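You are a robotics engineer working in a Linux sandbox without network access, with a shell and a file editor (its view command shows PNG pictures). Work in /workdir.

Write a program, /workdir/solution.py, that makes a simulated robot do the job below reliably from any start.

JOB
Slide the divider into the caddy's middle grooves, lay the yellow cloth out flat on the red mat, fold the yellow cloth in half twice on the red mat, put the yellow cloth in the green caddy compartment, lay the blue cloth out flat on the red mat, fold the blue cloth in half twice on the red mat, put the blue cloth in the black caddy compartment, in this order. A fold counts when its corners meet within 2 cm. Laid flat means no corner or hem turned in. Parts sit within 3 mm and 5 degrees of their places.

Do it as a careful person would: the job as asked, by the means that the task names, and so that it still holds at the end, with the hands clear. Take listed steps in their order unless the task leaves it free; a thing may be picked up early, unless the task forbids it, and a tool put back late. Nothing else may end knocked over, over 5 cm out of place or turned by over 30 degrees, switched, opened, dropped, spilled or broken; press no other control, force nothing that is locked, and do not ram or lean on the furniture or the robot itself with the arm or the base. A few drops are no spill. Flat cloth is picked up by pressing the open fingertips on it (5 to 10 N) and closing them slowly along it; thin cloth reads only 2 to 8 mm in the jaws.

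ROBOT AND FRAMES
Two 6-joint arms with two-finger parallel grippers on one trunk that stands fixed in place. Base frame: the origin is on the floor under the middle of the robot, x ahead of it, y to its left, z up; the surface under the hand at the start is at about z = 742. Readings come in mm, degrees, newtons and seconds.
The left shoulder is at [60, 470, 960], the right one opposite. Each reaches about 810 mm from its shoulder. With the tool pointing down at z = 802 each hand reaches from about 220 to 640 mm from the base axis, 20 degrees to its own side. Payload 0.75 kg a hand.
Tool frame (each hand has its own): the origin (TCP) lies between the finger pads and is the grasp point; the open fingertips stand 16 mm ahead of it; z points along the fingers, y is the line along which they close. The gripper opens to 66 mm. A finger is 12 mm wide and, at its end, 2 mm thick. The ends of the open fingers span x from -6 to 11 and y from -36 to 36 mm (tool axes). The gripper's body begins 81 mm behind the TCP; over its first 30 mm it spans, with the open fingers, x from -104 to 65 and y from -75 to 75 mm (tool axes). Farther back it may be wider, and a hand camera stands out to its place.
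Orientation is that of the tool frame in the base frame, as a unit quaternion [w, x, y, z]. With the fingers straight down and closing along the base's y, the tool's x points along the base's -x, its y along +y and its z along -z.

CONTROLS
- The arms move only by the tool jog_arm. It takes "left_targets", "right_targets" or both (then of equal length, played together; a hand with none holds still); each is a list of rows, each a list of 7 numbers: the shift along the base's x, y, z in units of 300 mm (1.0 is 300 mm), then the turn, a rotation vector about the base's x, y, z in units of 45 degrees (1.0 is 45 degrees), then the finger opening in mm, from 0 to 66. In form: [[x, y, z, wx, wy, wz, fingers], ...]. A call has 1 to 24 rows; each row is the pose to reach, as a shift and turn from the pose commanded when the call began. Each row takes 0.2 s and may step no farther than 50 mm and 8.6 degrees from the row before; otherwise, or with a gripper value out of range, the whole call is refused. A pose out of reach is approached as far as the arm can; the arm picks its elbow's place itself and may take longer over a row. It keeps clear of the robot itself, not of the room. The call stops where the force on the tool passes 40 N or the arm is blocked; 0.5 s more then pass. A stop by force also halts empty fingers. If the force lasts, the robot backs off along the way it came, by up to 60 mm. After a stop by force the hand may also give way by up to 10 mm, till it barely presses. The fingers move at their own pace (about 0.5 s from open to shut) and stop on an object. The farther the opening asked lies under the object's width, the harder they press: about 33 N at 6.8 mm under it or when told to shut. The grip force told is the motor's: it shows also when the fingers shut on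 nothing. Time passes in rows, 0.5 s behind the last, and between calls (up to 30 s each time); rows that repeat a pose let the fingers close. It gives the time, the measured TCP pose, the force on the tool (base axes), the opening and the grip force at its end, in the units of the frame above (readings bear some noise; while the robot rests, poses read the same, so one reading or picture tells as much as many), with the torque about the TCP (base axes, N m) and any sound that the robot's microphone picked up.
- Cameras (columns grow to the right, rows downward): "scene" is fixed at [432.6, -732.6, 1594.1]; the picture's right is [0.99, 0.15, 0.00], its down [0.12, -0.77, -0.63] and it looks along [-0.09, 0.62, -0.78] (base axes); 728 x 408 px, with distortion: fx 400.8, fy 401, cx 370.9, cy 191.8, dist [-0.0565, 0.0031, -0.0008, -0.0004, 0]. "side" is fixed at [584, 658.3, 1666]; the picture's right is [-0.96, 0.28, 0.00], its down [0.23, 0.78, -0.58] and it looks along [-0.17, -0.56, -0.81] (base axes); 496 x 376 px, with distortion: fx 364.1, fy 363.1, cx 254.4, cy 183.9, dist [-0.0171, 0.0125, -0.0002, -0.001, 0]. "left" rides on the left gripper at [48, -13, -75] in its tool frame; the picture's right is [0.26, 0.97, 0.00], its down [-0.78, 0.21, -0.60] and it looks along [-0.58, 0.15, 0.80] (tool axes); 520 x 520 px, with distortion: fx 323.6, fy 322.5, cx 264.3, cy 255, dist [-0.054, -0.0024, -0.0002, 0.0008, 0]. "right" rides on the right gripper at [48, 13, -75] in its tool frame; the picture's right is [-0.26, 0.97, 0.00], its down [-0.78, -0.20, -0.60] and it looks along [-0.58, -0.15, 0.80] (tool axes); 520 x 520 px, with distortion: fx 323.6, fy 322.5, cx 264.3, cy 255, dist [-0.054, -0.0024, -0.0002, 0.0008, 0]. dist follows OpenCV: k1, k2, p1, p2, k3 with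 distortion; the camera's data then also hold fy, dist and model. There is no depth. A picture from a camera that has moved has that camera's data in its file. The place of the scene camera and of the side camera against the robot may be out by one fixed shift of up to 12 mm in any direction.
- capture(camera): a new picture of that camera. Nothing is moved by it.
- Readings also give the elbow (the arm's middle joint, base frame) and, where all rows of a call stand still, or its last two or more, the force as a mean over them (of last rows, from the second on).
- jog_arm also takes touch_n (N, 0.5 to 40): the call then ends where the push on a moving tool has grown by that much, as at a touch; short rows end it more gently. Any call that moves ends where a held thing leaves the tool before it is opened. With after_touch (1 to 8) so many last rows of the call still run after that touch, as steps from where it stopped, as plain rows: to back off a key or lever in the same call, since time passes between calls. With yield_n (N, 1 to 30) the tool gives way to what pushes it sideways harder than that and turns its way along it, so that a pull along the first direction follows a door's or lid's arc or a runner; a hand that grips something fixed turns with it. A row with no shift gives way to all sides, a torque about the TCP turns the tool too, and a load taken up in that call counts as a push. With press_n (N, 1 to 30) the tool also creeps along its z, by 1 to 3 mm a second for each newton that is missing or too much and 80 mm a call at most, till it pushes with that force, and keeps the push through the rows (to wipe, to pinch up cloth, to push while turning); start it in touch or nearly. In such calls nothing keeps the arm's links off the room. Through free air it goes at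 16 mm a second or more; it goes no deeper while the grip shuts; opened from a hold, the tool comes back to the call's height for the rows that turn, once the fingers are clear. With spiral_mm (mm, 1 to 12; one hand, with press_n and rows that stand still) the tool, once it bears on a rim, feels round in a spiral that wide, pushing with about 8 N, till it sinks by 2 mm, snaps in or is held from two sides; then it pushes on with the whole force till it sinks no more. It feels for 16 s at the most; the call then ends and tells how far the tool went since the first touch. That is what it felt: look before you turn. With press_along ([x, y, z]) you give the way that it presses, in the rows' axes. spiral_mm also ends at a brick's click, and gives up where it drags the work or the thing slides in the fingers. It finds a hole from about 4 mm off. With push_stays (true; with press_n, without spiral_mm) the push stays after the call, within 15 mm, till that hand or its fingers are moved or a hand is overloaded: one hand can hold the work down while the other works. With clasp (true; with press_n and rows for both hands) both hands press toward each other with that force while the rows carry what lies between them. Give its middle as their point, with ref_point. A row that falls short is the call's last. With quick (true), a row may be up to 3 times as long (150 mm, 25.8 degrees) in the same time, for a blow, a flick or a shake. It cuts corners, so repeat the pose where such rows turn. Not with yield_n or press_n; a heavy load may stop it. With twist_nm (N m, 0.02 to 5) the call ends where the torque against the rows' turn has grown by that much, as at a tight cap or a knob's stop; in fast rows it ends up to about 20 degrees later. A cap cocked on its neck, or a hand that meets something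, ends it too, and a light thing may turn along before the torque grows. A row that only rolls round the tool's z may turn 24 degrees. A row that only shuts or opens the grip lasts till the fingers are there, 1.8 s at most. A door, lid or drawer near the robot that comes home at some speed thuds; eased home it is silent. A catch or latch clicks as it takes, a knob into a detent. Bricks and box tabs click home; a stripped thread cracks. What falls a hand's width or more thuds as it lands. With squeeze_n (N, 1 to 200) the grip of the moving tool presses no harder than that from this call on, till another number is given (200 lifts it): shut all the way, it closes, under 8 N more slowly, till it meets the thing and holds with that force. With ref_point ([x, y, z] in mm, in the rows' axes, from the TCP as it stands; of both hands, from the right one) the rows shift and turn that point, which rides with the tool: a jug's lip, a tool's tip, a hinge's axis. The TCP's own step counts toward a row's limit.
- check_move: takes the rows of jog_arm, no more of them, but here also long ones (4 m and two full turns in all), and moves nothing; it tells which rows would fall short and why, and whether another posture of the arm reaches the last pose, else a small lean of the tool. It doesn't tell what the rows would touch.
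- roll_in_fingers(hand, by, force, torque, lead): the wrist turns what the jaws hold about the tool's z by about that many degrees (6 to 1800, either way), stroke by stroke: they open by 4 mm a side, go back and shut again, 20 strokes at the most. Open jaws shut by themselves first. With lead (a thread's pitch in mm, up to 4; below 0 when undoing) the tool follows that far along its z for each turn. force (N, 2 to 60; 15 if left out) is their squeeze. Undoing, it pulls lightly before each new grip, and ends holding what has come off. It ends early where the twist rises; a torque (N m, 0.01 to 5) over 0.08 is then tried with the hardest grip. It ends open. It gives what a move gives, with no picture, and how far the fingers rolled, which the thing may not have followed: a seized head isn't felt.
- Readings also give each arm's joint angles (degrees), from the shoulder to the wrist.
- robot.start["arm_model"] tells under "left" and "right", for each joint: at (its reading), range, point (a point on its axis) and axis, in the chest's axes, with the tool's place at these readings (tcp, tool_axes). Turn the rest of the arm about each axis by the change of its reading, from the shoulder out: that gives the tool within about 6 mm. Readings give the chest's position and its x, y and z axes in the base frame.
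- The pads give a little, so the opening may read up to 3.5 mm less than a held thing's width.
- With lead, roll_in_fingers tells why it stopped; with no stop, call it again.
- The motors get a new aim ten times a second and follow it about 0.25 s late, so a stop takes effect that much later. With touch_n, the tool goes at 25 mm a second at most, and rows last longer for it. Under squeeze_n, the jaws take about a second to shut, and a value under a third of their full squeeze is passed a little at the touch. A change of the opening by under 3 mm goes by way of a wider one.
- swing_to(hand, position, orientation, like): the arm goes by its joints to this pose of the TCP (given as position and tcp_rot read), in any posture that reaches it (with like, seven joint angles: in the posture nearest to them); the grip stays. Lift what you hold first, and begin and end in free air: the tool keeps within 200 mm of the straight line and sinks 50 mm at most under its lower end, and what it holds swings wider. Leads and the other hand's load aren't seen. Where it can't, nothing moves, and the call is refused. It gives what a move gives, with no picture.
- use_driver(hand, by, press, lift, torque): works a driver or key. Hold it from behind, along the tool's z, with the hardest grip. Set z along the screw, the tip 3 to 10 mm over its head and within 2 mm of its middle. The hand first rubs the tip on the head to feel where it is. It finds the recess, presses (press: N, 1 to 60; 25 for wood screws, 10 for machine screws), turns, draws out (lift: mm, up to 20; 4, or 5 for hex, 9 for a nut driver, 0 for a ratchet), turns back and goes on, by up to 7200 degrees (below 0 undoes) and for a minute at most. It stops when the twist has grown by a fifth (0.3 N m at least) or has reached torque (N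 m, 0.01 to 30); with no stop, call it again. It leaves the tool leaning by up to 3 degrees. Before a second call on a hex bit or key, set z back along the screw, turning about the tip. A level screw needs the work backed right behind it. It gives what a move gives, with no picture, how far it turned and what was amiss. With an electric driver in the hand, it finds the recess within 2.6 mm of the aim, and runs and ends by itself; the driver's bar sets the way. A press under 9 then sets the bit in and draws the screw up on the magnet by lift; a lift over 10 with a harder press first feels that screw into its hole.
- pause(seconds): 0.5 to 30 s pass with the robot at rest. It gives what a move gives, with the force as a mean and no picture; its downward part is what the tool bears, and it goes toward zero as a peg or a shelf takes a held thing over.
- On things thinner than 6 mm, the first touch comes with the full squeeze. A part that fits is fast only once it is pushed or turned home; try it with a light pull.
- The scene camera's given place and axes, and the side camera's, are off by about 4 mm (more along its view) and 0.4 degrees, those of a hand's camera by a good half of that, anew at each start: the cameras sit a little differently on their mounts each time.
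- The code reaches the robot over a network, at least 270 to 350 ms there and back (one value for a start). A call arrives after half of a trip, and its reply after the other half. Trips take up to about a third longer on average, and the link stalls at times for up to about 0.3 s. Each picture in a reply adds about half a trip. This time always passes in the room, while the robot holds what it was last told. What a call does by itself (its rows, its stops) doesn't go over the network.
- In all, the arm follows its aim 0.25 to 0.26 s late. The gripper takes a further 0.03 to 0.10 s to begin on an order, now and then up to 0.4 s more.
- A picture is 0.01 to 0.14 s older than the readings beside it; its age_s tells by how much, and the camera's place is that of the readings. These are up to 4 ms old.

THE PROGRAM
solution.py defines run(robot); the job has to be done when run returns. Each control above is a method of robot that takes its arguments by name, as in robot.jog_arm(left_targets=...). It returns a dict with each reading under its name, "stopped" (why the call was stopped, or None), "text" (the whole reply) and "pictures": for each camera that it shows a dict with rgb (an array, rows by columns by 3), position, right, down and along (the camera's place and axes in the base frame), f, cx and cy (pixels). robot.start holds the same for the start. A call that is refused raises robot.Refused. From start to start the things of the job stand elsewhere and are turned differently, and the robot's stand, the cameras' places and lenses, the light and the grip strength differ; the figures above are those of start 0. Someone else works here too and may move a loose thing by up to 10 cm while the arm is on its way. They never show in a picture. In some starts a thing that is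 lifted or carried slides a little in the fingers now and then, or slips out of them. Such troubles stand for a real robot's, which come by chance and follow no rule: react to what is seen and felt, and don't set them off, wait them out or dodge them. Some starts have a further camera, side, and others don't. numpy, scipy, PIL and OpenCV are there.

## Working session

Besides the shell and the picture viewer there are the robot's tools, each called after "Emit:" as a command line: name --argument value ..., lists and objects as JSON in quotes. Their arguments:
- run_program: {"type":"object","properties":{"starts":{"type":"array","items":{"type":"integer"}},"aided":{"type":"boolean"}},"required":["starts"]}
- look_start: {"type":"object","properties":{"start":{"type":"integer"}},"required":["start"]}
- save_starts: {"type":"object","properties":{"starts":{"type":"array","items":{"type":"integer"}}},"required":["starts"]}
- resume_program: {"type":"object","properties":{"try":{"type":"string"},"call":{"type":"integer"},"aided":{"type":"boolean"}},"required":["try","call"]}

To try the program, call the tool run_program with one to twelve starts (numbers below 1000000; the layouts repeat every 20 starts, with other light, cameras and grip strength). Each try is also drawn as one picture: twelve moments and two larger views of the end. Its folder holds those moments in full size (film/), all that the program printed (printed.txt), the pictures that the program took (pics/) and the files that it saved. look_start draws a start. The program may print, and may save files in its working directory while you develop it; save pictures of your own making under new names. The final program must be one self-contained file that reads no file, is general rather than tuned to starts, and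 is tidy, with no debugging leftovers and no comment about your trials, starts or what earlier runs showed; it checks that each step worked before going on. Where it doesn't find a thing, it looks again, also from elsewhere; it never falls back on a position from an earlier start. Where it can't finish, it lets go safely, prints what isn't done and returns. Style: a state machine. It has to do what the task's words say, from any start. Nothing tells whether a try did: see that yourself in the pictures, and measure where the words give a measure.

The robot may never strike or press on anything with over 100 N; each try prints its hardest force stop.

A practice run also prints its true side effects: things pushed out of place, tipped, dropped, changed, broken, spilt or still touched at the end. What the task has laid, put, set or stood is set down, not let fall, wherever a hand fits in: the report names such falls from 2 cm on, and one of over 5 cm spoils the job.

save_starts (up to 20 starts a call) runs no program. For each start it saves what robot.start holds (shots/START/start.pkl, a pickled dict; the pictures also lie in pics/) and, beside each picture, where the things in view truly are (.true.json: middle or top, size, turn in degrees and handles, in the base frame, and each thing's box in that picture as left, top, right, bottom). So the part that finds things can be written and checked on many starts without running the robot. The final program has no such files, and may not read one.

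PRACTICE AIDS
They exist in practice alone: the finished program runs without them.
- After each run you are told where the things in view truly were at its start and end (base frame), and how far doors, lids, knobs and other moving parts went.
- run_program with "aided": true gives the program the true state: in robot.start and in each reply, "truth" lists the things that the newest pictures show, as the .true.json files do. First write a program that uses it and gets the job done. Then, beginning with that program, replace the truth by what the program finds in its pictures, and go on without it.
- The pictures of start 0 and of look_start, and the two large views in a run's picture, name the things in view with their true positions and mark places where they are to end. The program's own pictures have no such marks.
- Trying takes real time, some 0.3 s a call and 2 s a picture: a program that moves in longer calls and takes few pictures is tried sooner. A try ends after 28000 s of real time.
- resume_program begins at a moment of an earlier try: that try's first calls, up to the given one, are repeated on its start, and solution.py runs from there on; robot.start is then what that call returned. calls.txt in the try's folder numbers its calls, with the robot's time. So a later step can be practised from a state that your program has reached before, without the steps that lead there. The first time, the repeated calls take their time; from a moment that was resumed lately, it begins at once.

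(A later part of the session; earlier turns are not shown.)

View /workdir/pics/o.png

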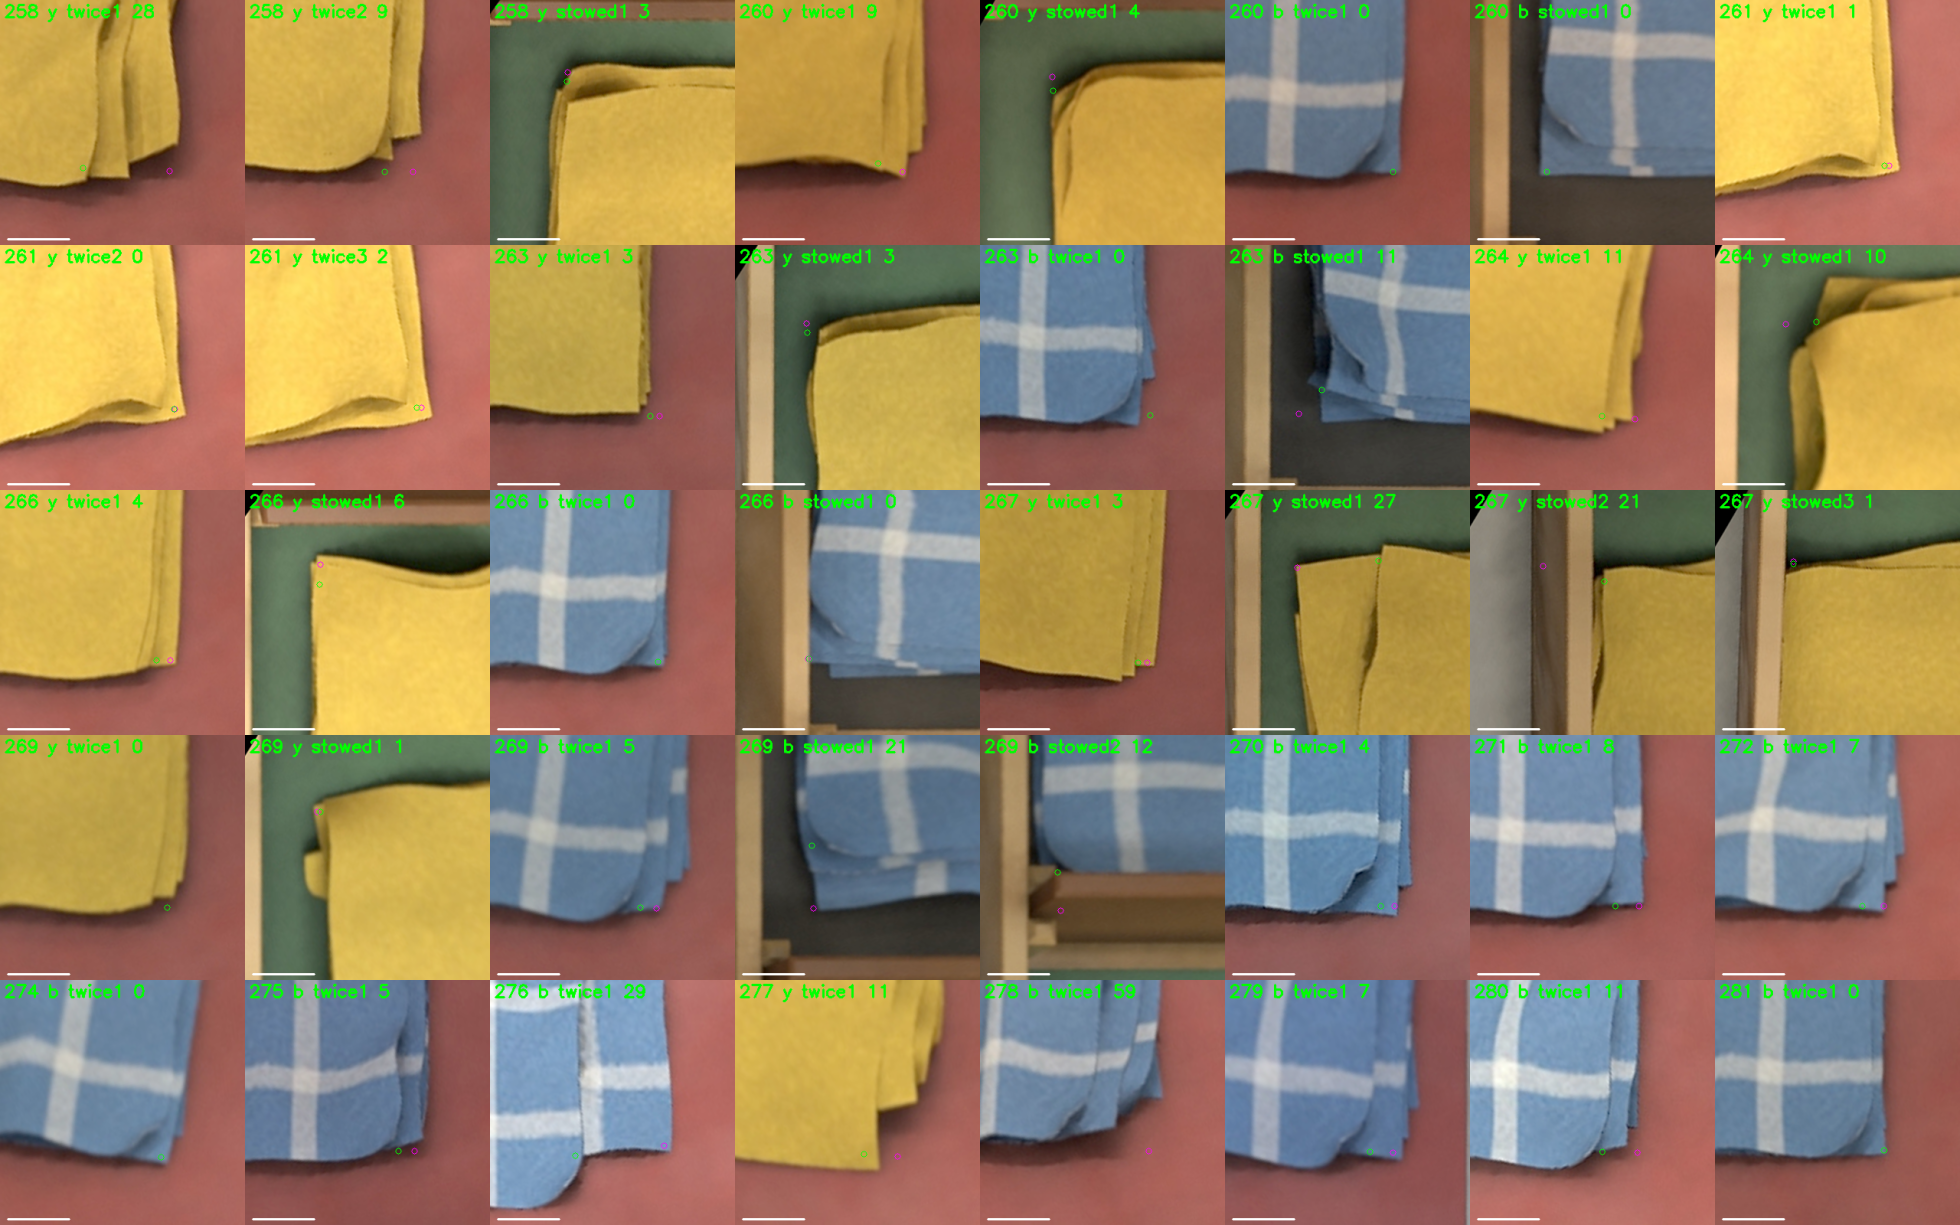

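```bash
cd /workdir; wc -l src/*; cat src/f_cloth_job.py
```

```text
    83 src/a_geometry.py
   231 src/b_view.py
   341 src/c_arm.py
   196 src/d1_cloth_sight.py
   136 src/d2_wood_sight.py
   208 src/e1_handling.py
    20 src/e2_machine.py
   206 src/e3_divider_job.py
   635 src/f_cloth_job.py
    59 src/g_job.py
  2115 total


# ---------------------------------------------------------------- the work on one cloth

PINCH_TRIES = ((0.3, 7), (1.3, 10), (-1.0, 10))


def lookout(rig, mat, hand, x=10, y=205, z=1025, yaw=127):
    """A pose high on the hand's own side of the mat, its camera looking inward."""
    side = SIDE[hand]
    return rig.arms[hand].leaning(at(mat.world([x, y * side]), z), mat.yaw - yaw * side, grip=OPEN)


class ClothJob(Machine):
    FIRST = "inspect"
    LIMITS = dict(inspect=70, search=5, fetch=5, take_any=16, draw_out=30, take_tail=44, take_neighbour=24, smooth=18,
                  unroll=18, pull=18, comb=24, turn_out=18, fold_once=8, check_once=8, bare_hem=14, take_hem=24,
                  take_crease=10, fold_twice=8, check_twice=40, tidy=30, gather=16, peel=20, take_beneath=20,
                  take_packet=18, stow=6, check_stowed=20)
    PACKET = np.array([392.0, -42.0])
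    CORNER_CARE = ("comb", "comb", "turn_out", "comb", "turn_out", "comb", "turn_out", "comb")

    def __init__(self, rig, mat, caddy, colour, side):
        self.rig, self.mat, self.caddy, self.colour, self.side = rig, mat, caddy, colour, side
        self.views, self.chart = [], None
        self.missed = []
        self.holder, self.last, self.smoothed, self.slid, self.bared = None, None, 0, 0, 0
        self.cornered, self.drawn, self.crease, self.hem_pinch, self.beneath = False, 0, None, None, None
        self.tended = np.zeros(4, int)
        self.lies, self.two_layers, self.tidied, self.fumbled, self.stray = {}, 0.0, 0, 0, None
        self.lane = mat.origin[1] / 2

    @property
    def compartment(self):
        return self.caddy.world([self.side * Caddy.COMPARTMENT, 0])

    @property
    def turns_over(self):
        """Whether the packet has to be turned over for its open side to lie toward the divider."""
        return self.compartment[0] < self.caddy.origin[0]

    # -- looking

    def see(self, poses, fixed=False):
        for hand in poses:
            self.rig.untangle(hand)
        self.rig.move(poses)
        self.views = [self.rig.look(hand, self.mat) for hand in poses]
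        self.views += [self.rig.look(camera) for camera in self.rig.fixed if fixed]
        self.chart = Chart(self.mat, self.colour, self.views)
        return self.chart.area > 3000

    def see_mat(self):
        return self.see({hand: lookout(self.rig, self.mat, hand) for hand in HANDS})

    def see_packet(self):
        place = Frame(self.PACKET, self.mat.yaw)
        return self.see({hand: lookout(self.rig, place, hand, 0, 150, 930, 90) for hand in HANDS})

    def is_on_mat(self):
        return (np.abs(self.mat.local(self.chart.outline()[0])) < MAT_HALF + 3).all()

    def is_spread(self):
        """Whether the cloth lies flat on the mat, the tips of its corners apart."""
        quad = Quad(self.chart)
        return (self.is_on_mat() and quad.free > 0.85 and quad.sides.min() > CLOTH - 8
                and self.chart.area > 0.975 * CLOTH ** 2 and quad.missing.max() < 20 and quad.wavy < 8)

    def best_corner(self, hand, cost, reach=38):
        def total(corner):
            return corner.doubt + cost(corner) + 1.5 * sum(length(corner.tip - tip) < 25 for tip in self.missed)

        corners = [corner for corner in self.chart.corners(reach)
                   if corner_pinch(self.rig, hand, corner, corner.inward, OPEN, 0) is not None]
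        return min(corners, key=total, default=None)

    def near_corners(self):
        """The two ends of the hem nearest to the robot, if the cloth lies mostly open."""
        if self.chart.area < 0.56 * CLOTH ** 2:
            return None
        corners = self.chart.corners()
        ends = {hand: min(corners, key=lambda corner: length(corner.tip - spot) + 4 * corner.doubt)
                for hand, spot in zip(HANDS, Quad(self.chart).corners)}
        return ends if 200 < length(ends["left"].tip - ends["right"].tip) < CLOTH + 35 else None

    # -- taking hold

    def take(self, corners, closings, opening, turn_by, depth):
        """Pinch corners, aiming again from just above them. Gives whether all are held."""
        rig, hands = self.rig, list(corners)

        def aim(hand, attempt):
            corner = corners[hand]
            closing = closings[hand] if attempt < 2 else left_of(closings[hand]) + closings[hand]
            pose = corner_pinch(rig, hand, corner, closing, opening, turn_by, depth + 5 * attempt)
            if pose and length(pose.lean) > 8:
                return corner_pinch(rig, hand, corner, closing, opening, turn_by, depth + 5 * attempt + 4) or pose
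            return pose

        def spaced(poses):
            return apart(rig, poses) if len(poses) > 1 else poses

        for attempt, (tilt, press) in enumerate(PINCH_TRIES):
            aims = {hand: aim(hand, attempt) for hand in corners}
            if None in aims.values() or rig.move({hand: viewing(pose) for hand, pose in spaced(aims).items()}):
                break
            closer = Chart(self.mat, self.colour, self.views + [rig.look(hand, self.mat) for hand in corners])
            if closer.area < 3000:
                break
            for hand, corner in corners.items():
                again = min(closer.corners(corner.reach), default=corner,
                            key=lambda other: length(other.tip - corner.tip) + 4 * other.doubt)
                corners[hand] = again if length(again.tip - corner.tip) < (40 if attempt else 25) else corner
            if any(np.linalg.norm(closer.outline()[0] - corner.tip, axis=1).min() > 15 for corner in corners.values()):
                break
            aims = spaced({hand: aim(hand, attempt) or pose for hand, pose in aims.items()})
            self.lies.update({hand: heading(corner.inward) - aims[hand].yaw for hand, corner in corners.items()})
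            if pinch(rig, {hand: tilted(pose, toward(rig.arms[hand].radial(pose.tip)), tilt)
                           for hand, pose in aims.items()}, press=press):
                self.missed = []
                return True
            corners = {hand: corner for hand, corner in corners.items() if not rig.holds(hand)}
            unpinch(rig, corners, opening)
        self.missed += [corner.tip for corner in corners.values()]
        let_go(rig, [hand for hand in hands if rig.holds(hand)], opening)
        return False

    def take_along_hem(self, hand, corner, opening, turn_by, depth):
        longer = max(corner.runs, key=lambda end: length(end - corner.tip))
        return self.take({hand: corner}, {hand: unit(longer - corner.tip)}, opening, turn_by, depth)

    def start_again(self):
        let_go(self.rig, [hand for hand in HANDS if self.rig.arms[hand].grip == 0], OPEN, MAT_Z + 18)
        return "inspect"

    # -- states

    def inspect(self):
        if not (self.see_mat() and self.is_on_mat()):
            self.views += [self.rig.look(camera) for camera in self.rig.fixed]
            rough = Chart(self.mat, self.colour, self.views)
            x, y = self.mat.local(rough.middle) if rough.area > 3000 else (30, 320)
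            self.chart = rough
            if y > 150:
                self.see({"left": lookout(self.rig, self.mat, "left", x - 20, y + 60, 1025, 90)}, fixed=True)
            if self.chart.area < 3000:
                return "search"
        last, self.last, share = self.last, None, self.chart.area / CLOTH ** 2
        if self.is_spread():
            worst = self.worst_corner()
            return "fold_once" if worst is None else self.CORNER_CARE[self.tended[worst]]
        if last == "smooth" and share > 0.7:
            return "unroll"
        if last in ("unroll", "corner") and share > 0.88:
            return "pull"
        if last == "pull" and share > 0.93 and self.slid < 2:
            return "unroll"
        return "smooth" if self.smoothed < 4 and self.near_corners() else "take_any"

    def search(self):
        """Look for the cloth farther off, on both sides."""
        rig = self.rig
        x, y = 90 * toward(135 * self.visits["search"]) + [0, 340]
        if self.see({"left": lookout(rig, self.mat, "left", x, y, 1060, 70)}, fixed=True):
            return "fetch"
        caddy, self.views = see_caddy(rig, self.mat, self.caddy, self.visits["search"] - 1)
        self.caddy = caddy or self.caddy
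        self.chart = Chart(self.caddy, self.colour, self.views, Caddy.FLOOR + 3)
        return "fetch" if self.chart.area > 3000 else "inspect"

    def fetch(self):
        """Pinch the cloth wherever there is room for the fingers, and bring it to the middle of the mat."""
        rig, chart = self.rig, self.chart
        spots = chart.mat.world(np.argwhere(chart.mask) + chart.LOW)
        local = np.abs(self.caddy.local(spots))
        room = np.minimum(np.abs((Caddy.HALF - local).min(axis=1)), np.where(local[:, 1] < 140, local[:, 0], 99))
        depth = ndimage.distance_transform_edt(chart.mask)[chart.mask]
        spot = spots[np.argmax(np.minimum(depth, 45) - 3 * np.maximum(45 - room, 0) - spots[:, 0] / 50)]
        hand = "left" if self.mat.local(spot)[1] > 0 else "right"
        pose = pinch_at(rig, hand, spot, toward(rig.arms[hand].radial(spot) + 90), PINCH + 8, z=Caddy.FLOOR + 4)
        if pose and not rig.move({hand: pose.but(by=120 * UP)}) and pinch(rig, {hand: pose}, press=9):
            far, near = self.mat.world([20, -SIDE[hand] * 20]), self.mat.world([-60, SIDE[hand] * 70])
            rig.move({hand: [Pose(at(xy, z), pose.yaw, grip=0) for xy, z in
                             ((spot, 1080), (far, 1080), (far, 950), (near, 790))]}, step=36)
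        return self.start_again()

    def take_any(self):
        """Take the corner that looks most like a true one, lying flat."""
        self.holder = "left" if self.mat.local(self.chart.middle)[1] > 30 else "right"

        points = self.chart.outline()[0]

        def cost(corner):
            """A point with the whole diagonal behind it is a true corner, whatever its shape."""
            sure = np.linalg.norm(points - corner.tip, axis=1).max() > 1.2 * CLOTH
            hem = min(max(length(end - corner.tip) for end in corner.runs), 100)
            return length(corner.tip - self.mat.origin) / 200 - hem / 100 - sure * (0.8 * corner.doubt + 1)

        corner = self.best_corner(self.holder, cost, 17)
        if corner is None:
            return "fetch"
        self.smoothed, self.drawn, self.cornered = 0, 0, False
        turn_by = wrap(heading(np.subtract(*self.trail())) - heading(corner.inward))
        face_down = 180 * (abs(turn_by) > 163)
        if not self.take_along_hem(self.holder, corner, PINCH, wrap(turn_by + face_down), 12):
            return "inspect"
        self.lies[self.holder] += face_down
        return "draw_out"

    def trail(self):
        """Where the holding hand begins and ends when it draws the cloth out."""
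        side, y = SIDE[self.holder], 0.6 * self.mat.origin[1]
        return np.array([265, y - side * 170]), np.array([620, y + side * 130])

    def draw_out(self):
        """Let the cloth hang from one hand and draw it over the mat, so that a corner trails behind."""
        rig, hand, (start, end) = self.rig, self.holder, self.trail()
        now, radial = rig.pose(hand), rig.arms[hand].radial((start + end) / 2)
        yaw = heading(start - end) - self.lies[hand] + (0, 30, -30)[self.drawn % 3]
        yaw = radial + np.clip(wrap(yaw - radial), -140, 140)
        hang = 400 if self.cornered or self.drawn % 2 == 0 else 300
        here = now.tip[:2]
        way = [Pose(at(here, 980), now.yaw, grip=0), Pose(at((here + start) / 2, 1215), yaw, grip=0),
               Pose(at(start, 1215), yaw, grip=0)]
        fall = [Pose(at(start + share * (end - start), MAT_Z + height), yaw, grip=0)
                for share, height in ((0.1, hang + 18), (0.75, 0.6 * hang), (1, 108))]
        self.drawn += 1
        ways = {hand: way, OTHER[hand]: rig.way_aside(OTHER[hand])[1:] if rig.pose(OTHER[hand]).tip[2] > 880 else
                rig.way_aside(OTHER[hand])}
        if rig.move(ways):
            return self.start_again()
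        if self.visits["draw_out"] > 1:
            shake(rig, hand)
        rig.pause(3.5)
        return self.start_again() if rig.move({hand: fall}, step=32) or not rig.holds(hand) else "take_tail"

    def tail(self):
        """The point of the cloth that lies farthest from the holding hand, and the way to it."""
        points, anchor = self.chart.outline()[0], self.rig.pose(self.holder).tip[:2]
        end = points[np.linalg.norm(points - anchor, axis=1).argmax()]
        return end, end - anchor

    def take_tail(self):
        """Take the trailing corner if it lies flat. Held by two opposite corners, the cloth is laid as a triangle."""
        rig, hand, anchor = self.rig, OTHER[self.holder], self.rig.pose(self.holder).tip[:2]
        spot = np.array([0.62, 0.38]) @ self.trail()

        def cost(corner):
            return (length(self.tail()[1]) - length(corner.tip - anchor)) / 15

        for distance in (350, 300):
            if not self.see({hand: rig.arms[hand].aiming(at(spot, MAT_Z), -SIDE[hand] * 130, 8, distance)}, fixed=True):
                return self.start_again()
            spot = self.tail()[0]
            if self.views[0].inside(self.views[0].project(at(spot, MAT_Z)), 45).all():
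                break
        corner, farthest = self.best_corner(hand, cost), length(self.tail()[1])
        bearable = 9 if farthest > (328 if self.visits["take_tail"] == 1 else 305) else 0.7 + 0.6 * self.drawn
        if corner is None or corner.doubt + cost(corner) > bearable or len(self.missed) > 1:
            self.missed = []
            if farthest < 235:
                return "draw_out" if self.drawn < (3 if farthest > 190 else 2) else "gather"
            return "draw_out" if self.drawn < 4 else self.start_again()
        nearer = min(corner.edges, key=lambda edge: edge[0])
        if not self.take({hand: corner}, {hand: nearer}, PINCH, -SIDE[hand] * 100, 14):
            return "take_tail"
        opposite = farthest > (270 if self.cornered else 290)
        if opposite and not lay(rig, (282, self.mat.origin[1] + 20), 90, held_gap(rig) + 10, 205, 320):
            return self.start_again()
        let_go(rig, [self.holder], OPEN, MAT_Z + (4 if opposite else 20))
        self.holder, self.cornered, self.drawn = hand, True, 0
        return "take_neighbour" if opposite else "draw_out"

    def gather(self):
        """Lay a cloth that stays bunched within reach of both hands, to take it anew."""
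        rig, hand = self.rig, self.holder
        rig.park(OTHER[hand])
        rig.move({hand: [Pose([x, self.lane - 15, MAT_Z + height], rig.pose(hand).yaw, grip=0)
                         for x, height in ((520, 270), (345, 45))]}, step=32)
< truncated lines 292-371 >
...umber of the spread cloth's corner that most needs turning out, or None."""
        excess = Quad(self.chart).missing - np.select([self.tended == 0, self.tended < len(self.CORNER_CARE)], [6.5, 8.5], 99)
        return int(excess.argmax()) if excess.max() > 0 else None

    def tend_corner(self):
        """The hand for the worst corner, the place where its tip belongs, the way inward, and how much is missing."""
        quad, worst = Quad(self.chart), self.worst_corner()
        self.last = "corner"
        self.tended[worst] += 1
        corner = quad.corners[worst]
        return "right" if worst in (1, 2) else "left", corner, unit(self.chart.middle - corner), quad.missing[worst]

    def comb(self):
        """Lay down a corner that curls up: skim outward over it, and press on its tip."""
        rig, (hand, corner, inward, _) = self.rig, self.tend_corner()
        pose = pinch_at(rig, hand, corner + 5 * inward, inward, 3.0)
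        if pose and touch_down(rig, {hand: pose}, {hand: 3 * inward}, (30, 15, 6, 0)):
            rig.jog({hand: [rig.read(hand)] * 12}, press_n=8, press_along=DOWN)
        lift_off(rig, [hand])
        return "inspect"

    def turn_out(self):
        """Free a corner that is folded under or over: roll it inward, then draw its tip back out."""
        rig, tries = self.rig, self.tended[self.worst_corner()]
        hand, corner, inward, missing = self.tend_corner()
        outstretched = inward[0] < 0
        roll = (24 + 2 * tries + 16 * outstretched) * inward
        pose = wiping(rig, hand, corner + (missing + 6 + 2 * outstretched) * inward, roll)
        sweep(rig, {hand: pose}, {hand: roll})
        if pose and self.see({hand: viewing(pose).but(grip=OPEN)}):
            points = self.chart.outline()[0]
            front = points[points @ inward < (points @ inward).min() + 3]
            spot = front.mean(axis=0) + max(np.ptp(front @ left_of(inward)) / 2 - 8, 4) * inward
            shift = corner - 12 * inward - spot
            sweep(rig, {hand: wiping(rig, hand, spot, shift)}, {hand: shift}, rest=8)
        return "inspect"

    def look_closer(self, poses):
        """Look from just above some pinches. Gives whether the cloth still lies as before."""
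        rig = self.rig
        if rig.move({hand: [pose.but(by=at((0, SIDE[hand] * max(0, 130 - SIDE[hand] * pose.tip[1]) * (len(poses) - 1)), 150)),
                            pose.but(by=100 * UP)] for hand, pose in poses.items()}):
            return False
        views = [rig.look(hand, self.mat) for hand in poses]
        stayed = not Chart(self.mat, self.colour, views).has_left(self.chart)
        self.views += views
        self.chart = Chart(self.mat, self.colour, self.views)
        return stayed and self.chart.area > 3000

    def pinch_surely(self, poses, tries=PINCH_TRIES):
        """Pinch, and pinch again with a hand that has missed. Gives whether all hold."""
        rig = self.rig
        for tilt, press in tries:
            pinch(rig, {hand: tilted(pose, toward(rig.arms[hand].radial(pose.tip)), tilt)
                        for hand, pose in poses.items()}, press=press)
            poses = {hand: pose for hand, pose in poses.items() if not (rig.holds(hand) and rig.opening(hand) < 7)}
            if not poses:
                return True
            unpinch(rig, poses, PINCH)
        return False

    def fold_once(self):
        """Lift the cloth by the ends of its middle line, and lay the hanging halves down together."""
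        rig = self.rig

        def aim():
            _, right, _, left = Quad(self.chart).middles
            inward = unit(left - right)
            poses = {hand: line_pinch(rig, hand, end + 1.5 * left_of(inward) - 12 * SIDE[hand] * inward, -SIDE[hand] * inward)
                     for hand, end in zip(HANDS, (left, right))}
            return None if None in poses.values() else poses

        poses = aim()
        if poses is None:
            self.last = "unroll"
            return "pull"
        if not (self.look_closer(poses) and self.pinch_surely(aim() or poses)):
            return self.start_again()
        lay(rig, (426, 81), 0, held_gap(rig) + 18, 124, 185, (20, 0))
        let_go(rig, HANDS, 22, MAT_Z + 11, (0, 14))
        self.bared = self.fumbled = 0
        return "check_once"

    def check_once(self):
        if not self.see_mat():
            return "inspect"
        shape = Folded(self.chart)
        if shape.sides[::2].max() > 200 or shape.sides[1::2].min() < 220:
            return "inspect"
        met = shape.sides[::2].max() < 160 and 280 < shape.sides[1] < CLOTH + 15 and self.chart.area < 46800
        return "bare_hem" if met else "peel"

    def hem(self):
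        """The middle of the halved cloth's open side, and the way from there to the middle of its crease."""
        _, hem, _, crease = Folded(self.chart).middles
        return hem, unit(crease - hem)

    def bare_hem(self):
        """Slide the middle of the upper hem back a little, so that the lower one can be pinched."""
        hem, inward = self.hem()
        self.crease = Folded(self.chart).middles[3]
        pose = line_pinch(self.rig, "right", hem + 2.5 * left_of(inward) + (22 + 8 * self.bared) * inward, inward)
        sweep(self.rig, {"right": pose and pose.but(grip=PINCH)}, {"right": (18 if self.bared else 21) * inward})
        self.bared += 1
        return "take_hem"

    def take_hem(self):
        """Pinch the lower hem and lift it a little, to see that no cloth stays on the mat under it."""
        rig, before = self.rig, self.hem()[0]

        def aim():
            hem, inward = self.hem()
            return line_pinch(rig, "right", hem + (0.5 + 3 * self.fumbled) * inward + 2.5 * left_of(inward), inward)

        pose = aim()
        if pose is None or not self.look_closer({"right": pose}):
            return "check_once"
        pose, (hem, inward) = aim() or pose, self.hem()
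        if (hem - before) @ inward > 9 and self.bared < 3:
            return "bare_hem"
        if not self.pinch_surely({"right": pose}, [PINCH_TRIES[self.fumbled]]):
            self.fumbled += 1
            return "take_hem" if self.fumbled < len(PINCH_TRIES) else "peel"
        now = self.hem_pinch = rig.pose("right")
        for _ in range(2):
            rig.move({"right": now.but(lean=29 * inward).with_tip_at(at(now.tip[:2] + 8 * inward, MAT_Z + 36))}, step=15)
        under = hem + np.moveaxis(np.mgrid[6:30, -10:10], 0, -1) @ [inward, left_of(inward)]
        seen = rig.look("right").colours_at(np.dstack([under, np.full(under.shape[:2], MAT_Z)]))
        left = ((seen.bright > 12) & ~seen.is_shaded_mat()).sum() / max((seen.bright > 12).sum(), 1)
        return "take_crease" if rig.holds("right") and left < 0.25 else self.put_hem_back()

    def put_hem_back(self):
        for _ in range(2):
            self.rig.move({"right": self.hem_pinch}, step=15)
        unpinch(self.rig, ["right"], PINCH)
        return "check_once" if self.bared < 3 else "peel"

    def take_crease(self):
        """Pinch the ridge that the lifted hem raises in the crease, at its very edge, where both layers are one."""
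        rig, held = self.rig, self.rig.pose("right")
        inward = unit(held.tip[:2] - self.crease)

        def aim(depth, lean):
            points, across = self.chart.outline()[0] - self.crease, left_of(inward)
            edge = np.mean([points[np.linalg.norm(points - side * across, axis=1).argmin()] @ inward for side in (20, -20)])
            pose = line_pinch(rig, "left", self.crease + (edge + depth) * inward - 1.5 * across, inward, camera_inside=True)
            pose = pose and pose.but(grip=40.0, lean=max(pose.lean, lean * inward, key=length)).with_tip_at(pose.tip)
            return pose and apart(rig, {"left": pose, "right": held}, ["left"])["left"]

        for depth, thinnest in ((-0.5, 0.9), (2, 0.9), (4.5, 0.6), (7, 0.6)):
            pose = aim(depth, 14)
            if pose is None or rig.move({"left": [pose.but(by=at(-away * inward, height))
                                                  for away, height in ((120, 140), (30, 100))]}):
                break
            closer = Chart(self.mat, self.colour, [rig.look("left", self.mat)])
            self.chart = closer if closer.area > 300 else self.chart
            if pinch(rig, {"left": aim(depth, 7) or pose}) and thinnest < rig.opening("left") < 9:
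                return "fold_twice"
            let_go(rig, ["left"], 40)
        return self.put_hem_back()

    def fold_twice(self):
        """Lift the halved cloth by the ends of its middle line, and lay it down as before."""
        self.two_layers, self.tidied, self.fumbled = self.rig.opening("right"), 0, 0
        lay(self.rig, self.PACKET + [74, 0], 90, 154, 124, -220, (10, 10))
        let_go(self.rig, HANDS, 22, MAT_Z + 12, (14, 0))
        return "check_twice"

    def corner_gap(self, tip, floor):
        """Look closely at the packet's tip where the corners meet. Gives how far the top one lies from it."""
        rig, shape = self.rig, Folded(self.chart)
        spot, arm = at(shape.tips[tip], floor + 5), rig.arms["right"]
        sight = heading(self.chart.middle - spot[:2])
        yaw = arm.radial(spot) + np.clip(sight - arm.radial(spot), -135, 135)
        rig.move({"right": arm.aiming(spot + at(28 * toward(sight + 52), 0), yaw, 38 if floor == MAT_Z else 34, 190, sight)})
        offset = shape.top_corner(rig.look("right"), tip, floor + 5)
        self.stray = spot[:2] + offset + 30 * toward(sight), -offset, floor
        return length(offset)

    def check_twice(self):
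        if not self.see_packet():
            return "inspect"
        if Folded(self.chart).sides.max() > 161 + 3 * self.tidied or not 19000 < self.chart.area < 25200:
            return "peel"
        gap = self.corner_gap(1, MAT_Z)
        if gap < 12 + 2 * self.tidied:
            return "take_packet"
        return "tidy" if gap < 27 and self.tidied < 3 else "peel"

    def tidy(self):
        """Slide the packet's top layer until its corner lies on the others."""
        spot, shift, floor = self.stray
        pose = pinch_at(self.rig, "right", spot, toward(90), 12.0, z=floor + 4)
        if pose and not self.rig.move({"right": pose.but(by=90 * UP)}):
            sweep(self.rig, {"right": pose}, {"right": shift})
        self.tidied += 1
        return "check_twice" if floor == MAT_Z else "check_stowed"

    def peel(self):
        """Take the top layer of a badly folded cloth by its corner, and turn it back like a page."""
        rig = self.rig
        if not self.see_mat():
            return "inspect"
        spot = Folded(self.chart).tips[1]
        corner = self.best_corner("right", lambda corner: length(corner.tip - spot) / 15)
        if corner is None or not self.take({"right": corner}, {"right": toward(0)}, PINCH, -85, 40):
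            return "inspect"
        now = rig.pose("right")
        way = self.PACKET + [160, -95] - now.tip[:2]
        rig.move({"right": [now.but(by=at(share * way, height)) for share, height in ((0.15, 80), (0.55, 95), (1, 58))]},
                 step=22)
        self.holder, self.cornered, self.drawn, self.smoothed, self.beneath = "right", True, 0, 0, corner.tip
        return "take_beneath" if rig.holds("right") else self.start_again()

    def take_beneath(self):
        """Take the corner that peeling has bared, and lay the cloth open between the two."""
        rig = self.rig
        if not self.see({"left": rig.arms["left"].aiming(at(self.beneath + [20, 40], MAT_Z), -130, 14, 300)}, fixed=True):
            return "draw_out"
        corner = self.best_corner("left", lambda corner: length(corner.tip - self.beneath) / 15)
        if (corner is None or length(corner.tip - rig.pose("right").tip[:2]) < 180
                or not self.take({"left": corner}, {"left": toward(0)}, PINCH, -85, 22)):
            return "draw_out"
        lay(rig, (598, self.lane), 90, CLOTH - 66, 255, -345)
        return self.start_again()

    def take_packet(self):
        """Pinch all four layers at the middle of the last crease."""
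        rig, shape = self.rig, Folded(self.chart)
        rig.park("left")
        self.caddy = see_caddy(rig, self.mat, self.caddy)[0] or self.caddy
        edge, inward = shape.middles[2], shape.inwards[2]
        pose = edge_pinch(rig, "right", edge, inward, 27 + 8 * self.fumbled, 4, 140 if self.turns_over else -90)
        if pose is None or rig.move({"right": viewing(pose)}):
            return "peel"
        if Chart(self.mat, self.colour, [rig.look("right", self.mat)]).has_left(self.chart):
            return "check_twice"
        self.lies["right"] = heading(inward) - pose.yaw
        if (pinch(rig, {"right": pose}, {"right": inward * (pose.grip / 2 + 4)}, 3)
                and rig.opening("right") > 1.25 + self.two_layers / 2):
            return "stow"
        let_go(rig, ["right"], 30, MAT_Z + 8, -20 * inward)
        self.fumbled += 1
        return "check_twice" if self.fumbled < 4 else "peel"

    def stow(self):
        """Let the packet hang, and lay it into the compartment over the near wall."""
        rig, now, way = self.rig, self.rig.pose("right"), toward(-90 + wrap(self.caddy.yaw, 180))
        inward, facing = toward(now.yaw + self.lies["right"]), way if self.turns_over else -way
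        turn_by = wrap(heading(facing) - heading(inward))
        roll = now.lean @ left_of(inward)

        def station(along, height, tilt=0):
            tip = at(self.compartment + along * way, Caddy.FLOOR + height)
            return Pose(tip, now.yaw + turn_by, roll * left_of(facing) - tilt * way, 0).with_tip_at(tip)

        rise = [now.but(lean=roll * left_of(inward)).with_tip_at(now.tip + at(inward * shift, height))
                for shift, height in ((25, 90), (50, 190))]
        stopped = rig.move({"right": rise + [station(-120, 190)]}, step=34) or rig.move({"right": station(-120, 175)}, rest=3)
        if rig.holds("right") and not stopped:
            rig.move({"right": [station(-120, 145), station(-65, 122), station(0, 60, 10), station(40, 24, 20),
                                station(56, 14, 20)]}, step=22)
        let_go(rig, ["right"], 26, Caddy.FLOOR + 12 if rig.holds("right") else np.inf, 8 * way)
        self.tidied = 0
        return "check_stowed"

    def check_stowed(self):
        rig = self.rig
        rig.move({"right": [rig.pose("right").but(by=60 * UP, grip=OPEN),
                            rig.arms["right"].aiming(at(self.compartment + [0, 25], Caddy.FLOOR), -90, -2, 370)]})
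        self.views = [rig.look("right")]
        self.chart = Chart(self.caddy, self.colour, self.views, Caddy.FLOOR + 4)
        if self.chart.area < 3000:
            return "inspect"
        if Folded(self.chart).sides.max() > 175 or self.chart.area < 17000:
            return "fetch"
        return "done" if self.tidied > 2 or self.corner_gap(3 if self.turns_over else 0, Caddy.FLOOR) < 16 else "tidy"
```

```bash
cd /workdir; cat src/e2_machine.py src/g_job.py; cat dev/e27.py; cat dev/build.sh
```

```text
# ---------------------------------------------------------------- state machines

class Machine:
    """States are methods that give the name of the next state; each may be entered only so often."""

    FIRST = None
    LIMITS = {}

    def work(self):
        """Gives whether the machine came to its goal."""
        self.visits = dict.fromkeys(self.LIMITS, 0)
        state = self.FIRST
        while state != "done":
            self.visits[state] += 1
            if self.visits[state] > self.LIMITS[state]:
                return False
            state = getattr(self, state)()
        return True


# ---------------------------------------------------------------- the whole job

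class Job(Machine):
    FIRST = "find_mat"
    LIMITS = dict(find_mat=5, set_divider=1, stow_yellow=1, stow_blue=1, give_up=0)
    STEPS = dict(set_divider="sliding the divider into the caddy's middle grooves",
                 stow_yellow="laying out, folding and stowing the yellow cloth",
                 stow_blue="laying out, folding and stowing the blue cloth")

    def __init__(self, rig):
        self.rig = rig
        self.mat = self.caddy = self.green_side = None
        self.to_do = dict(self.STEPS)

    def after(self, state, worked):
        if not worked:
            return "give_up"
        del self.to_do[state]
        return next(iter(self.to_do), "done")

    def find_mat(self):
        rig, attempt = self.rig, self.visits["find_mat"] - 1
        if attempt:
            rig.move({hand: Pose([380, side * (640 - 120 * attempt), 1060], -side * (45 + 15 * attempt))
                      for hand, side in SIDE.items()})
        mats = [find_mat(rig.picture(camera)) for camera in (HANDS if attempt > 1 else rig.fixed)]
        mats = [mat for mat in mats if mat]
        if not mats:
            return "find_mat"
        self.mat = Frame(np.mean([mat.origin for mat in mats], axis=0), np.mean([mat.yaw for mat in mats]))
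        rig.calibrate(self.mat)
        return "set_divider"

    def set_divider(self):
        job = DividerJob(self.rig, self.mat)
        worked = job.work()
        self.caddy, self.green_side = job.caddy, job.green_side
        return self.after("set_divider", worked)

    def stow_yellow(self):
        return self.after("stow_yellow", ClothJob(self.rig, self.mat, self.caddy, "yellow", self.green_side).work())

    def stow_blue(self):
        return self.after("stow_blue", ClothJob(self.rig, self.mat, self.caddy, "blue", -self.green_side).work())


def run(robot):
    rig = Rig(robot)
    job = Job(rig)
    try:
        job.work()
    except robot.Refused as refusal:
        print("A move was refused:", refusal)
    let_go(rig, [hand for hand in HANDS if rig.arms[hand].grip == 0], OPEN)
    for hand in HANDS:
        rig.park(hand)
    print("Not done: " + "; ".join(job.to_do.values()) if job.to_do else "The job is done.")
_gap = ClothJob.corner_gap
def corner_gap(self, tip, floor):
    t = Folded(self.chart).tips
    self.rig.robot.tag = ' corner %d %.0f ' % (tip, floor + 5) + ' '.join('%.1f' % v for v in t.ravel())
    out = _gap(self, tip, floor); self.rig.robot.tag = ''; self.note = (-self.stray[1]).round().tolist()
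    return out
ClothJob.corner_gap = corner_gap
_best = ClothJob.best_corner
def best_corner(self, hand, cost, *a):
    c = _best(self, hand, cost, *a)
    if 'tail' in STATE[0]: self.note = c and (round(c.doubt, 1), round(cost(c), 1), round(length(self.tail()[1])))
    return c
ClothJob.best_corner = best_corner
_tend = ClothJob.tend_corner
def tend_corner(self):
    self.note = self.worst_corner(), Quad(self.chart).missing.round().tolist()
    return _tend(self)
ClothJob.tend_corner = tend_corner
_pinch = pinch
def pinch(rig, poses, shifts=None, press=7):
    out = _pinch(rig, poses, shifts, press)
    say('PINCH', STATE[0], out, [(h, rig.opening(h), rig.squeeze(h), (rig.pose(h).tip - poses[h].tip).round(1).tolist()) for h in poses])
    return out
def experiment(robot):
    global REAL; REAL = 3350
    _run(robot)
#!/bin/bash
# build.sh [experiment.py ...]: concatenates src (and the hooks with an experiment) into solution.py
cd /workdir
if [ -n "$1" ]; then cat src/*.py dev/hook.py "$@" > solution.py; else cat src/*.py > solution.py; fi
python3 -m py_compile solution.py && date
```

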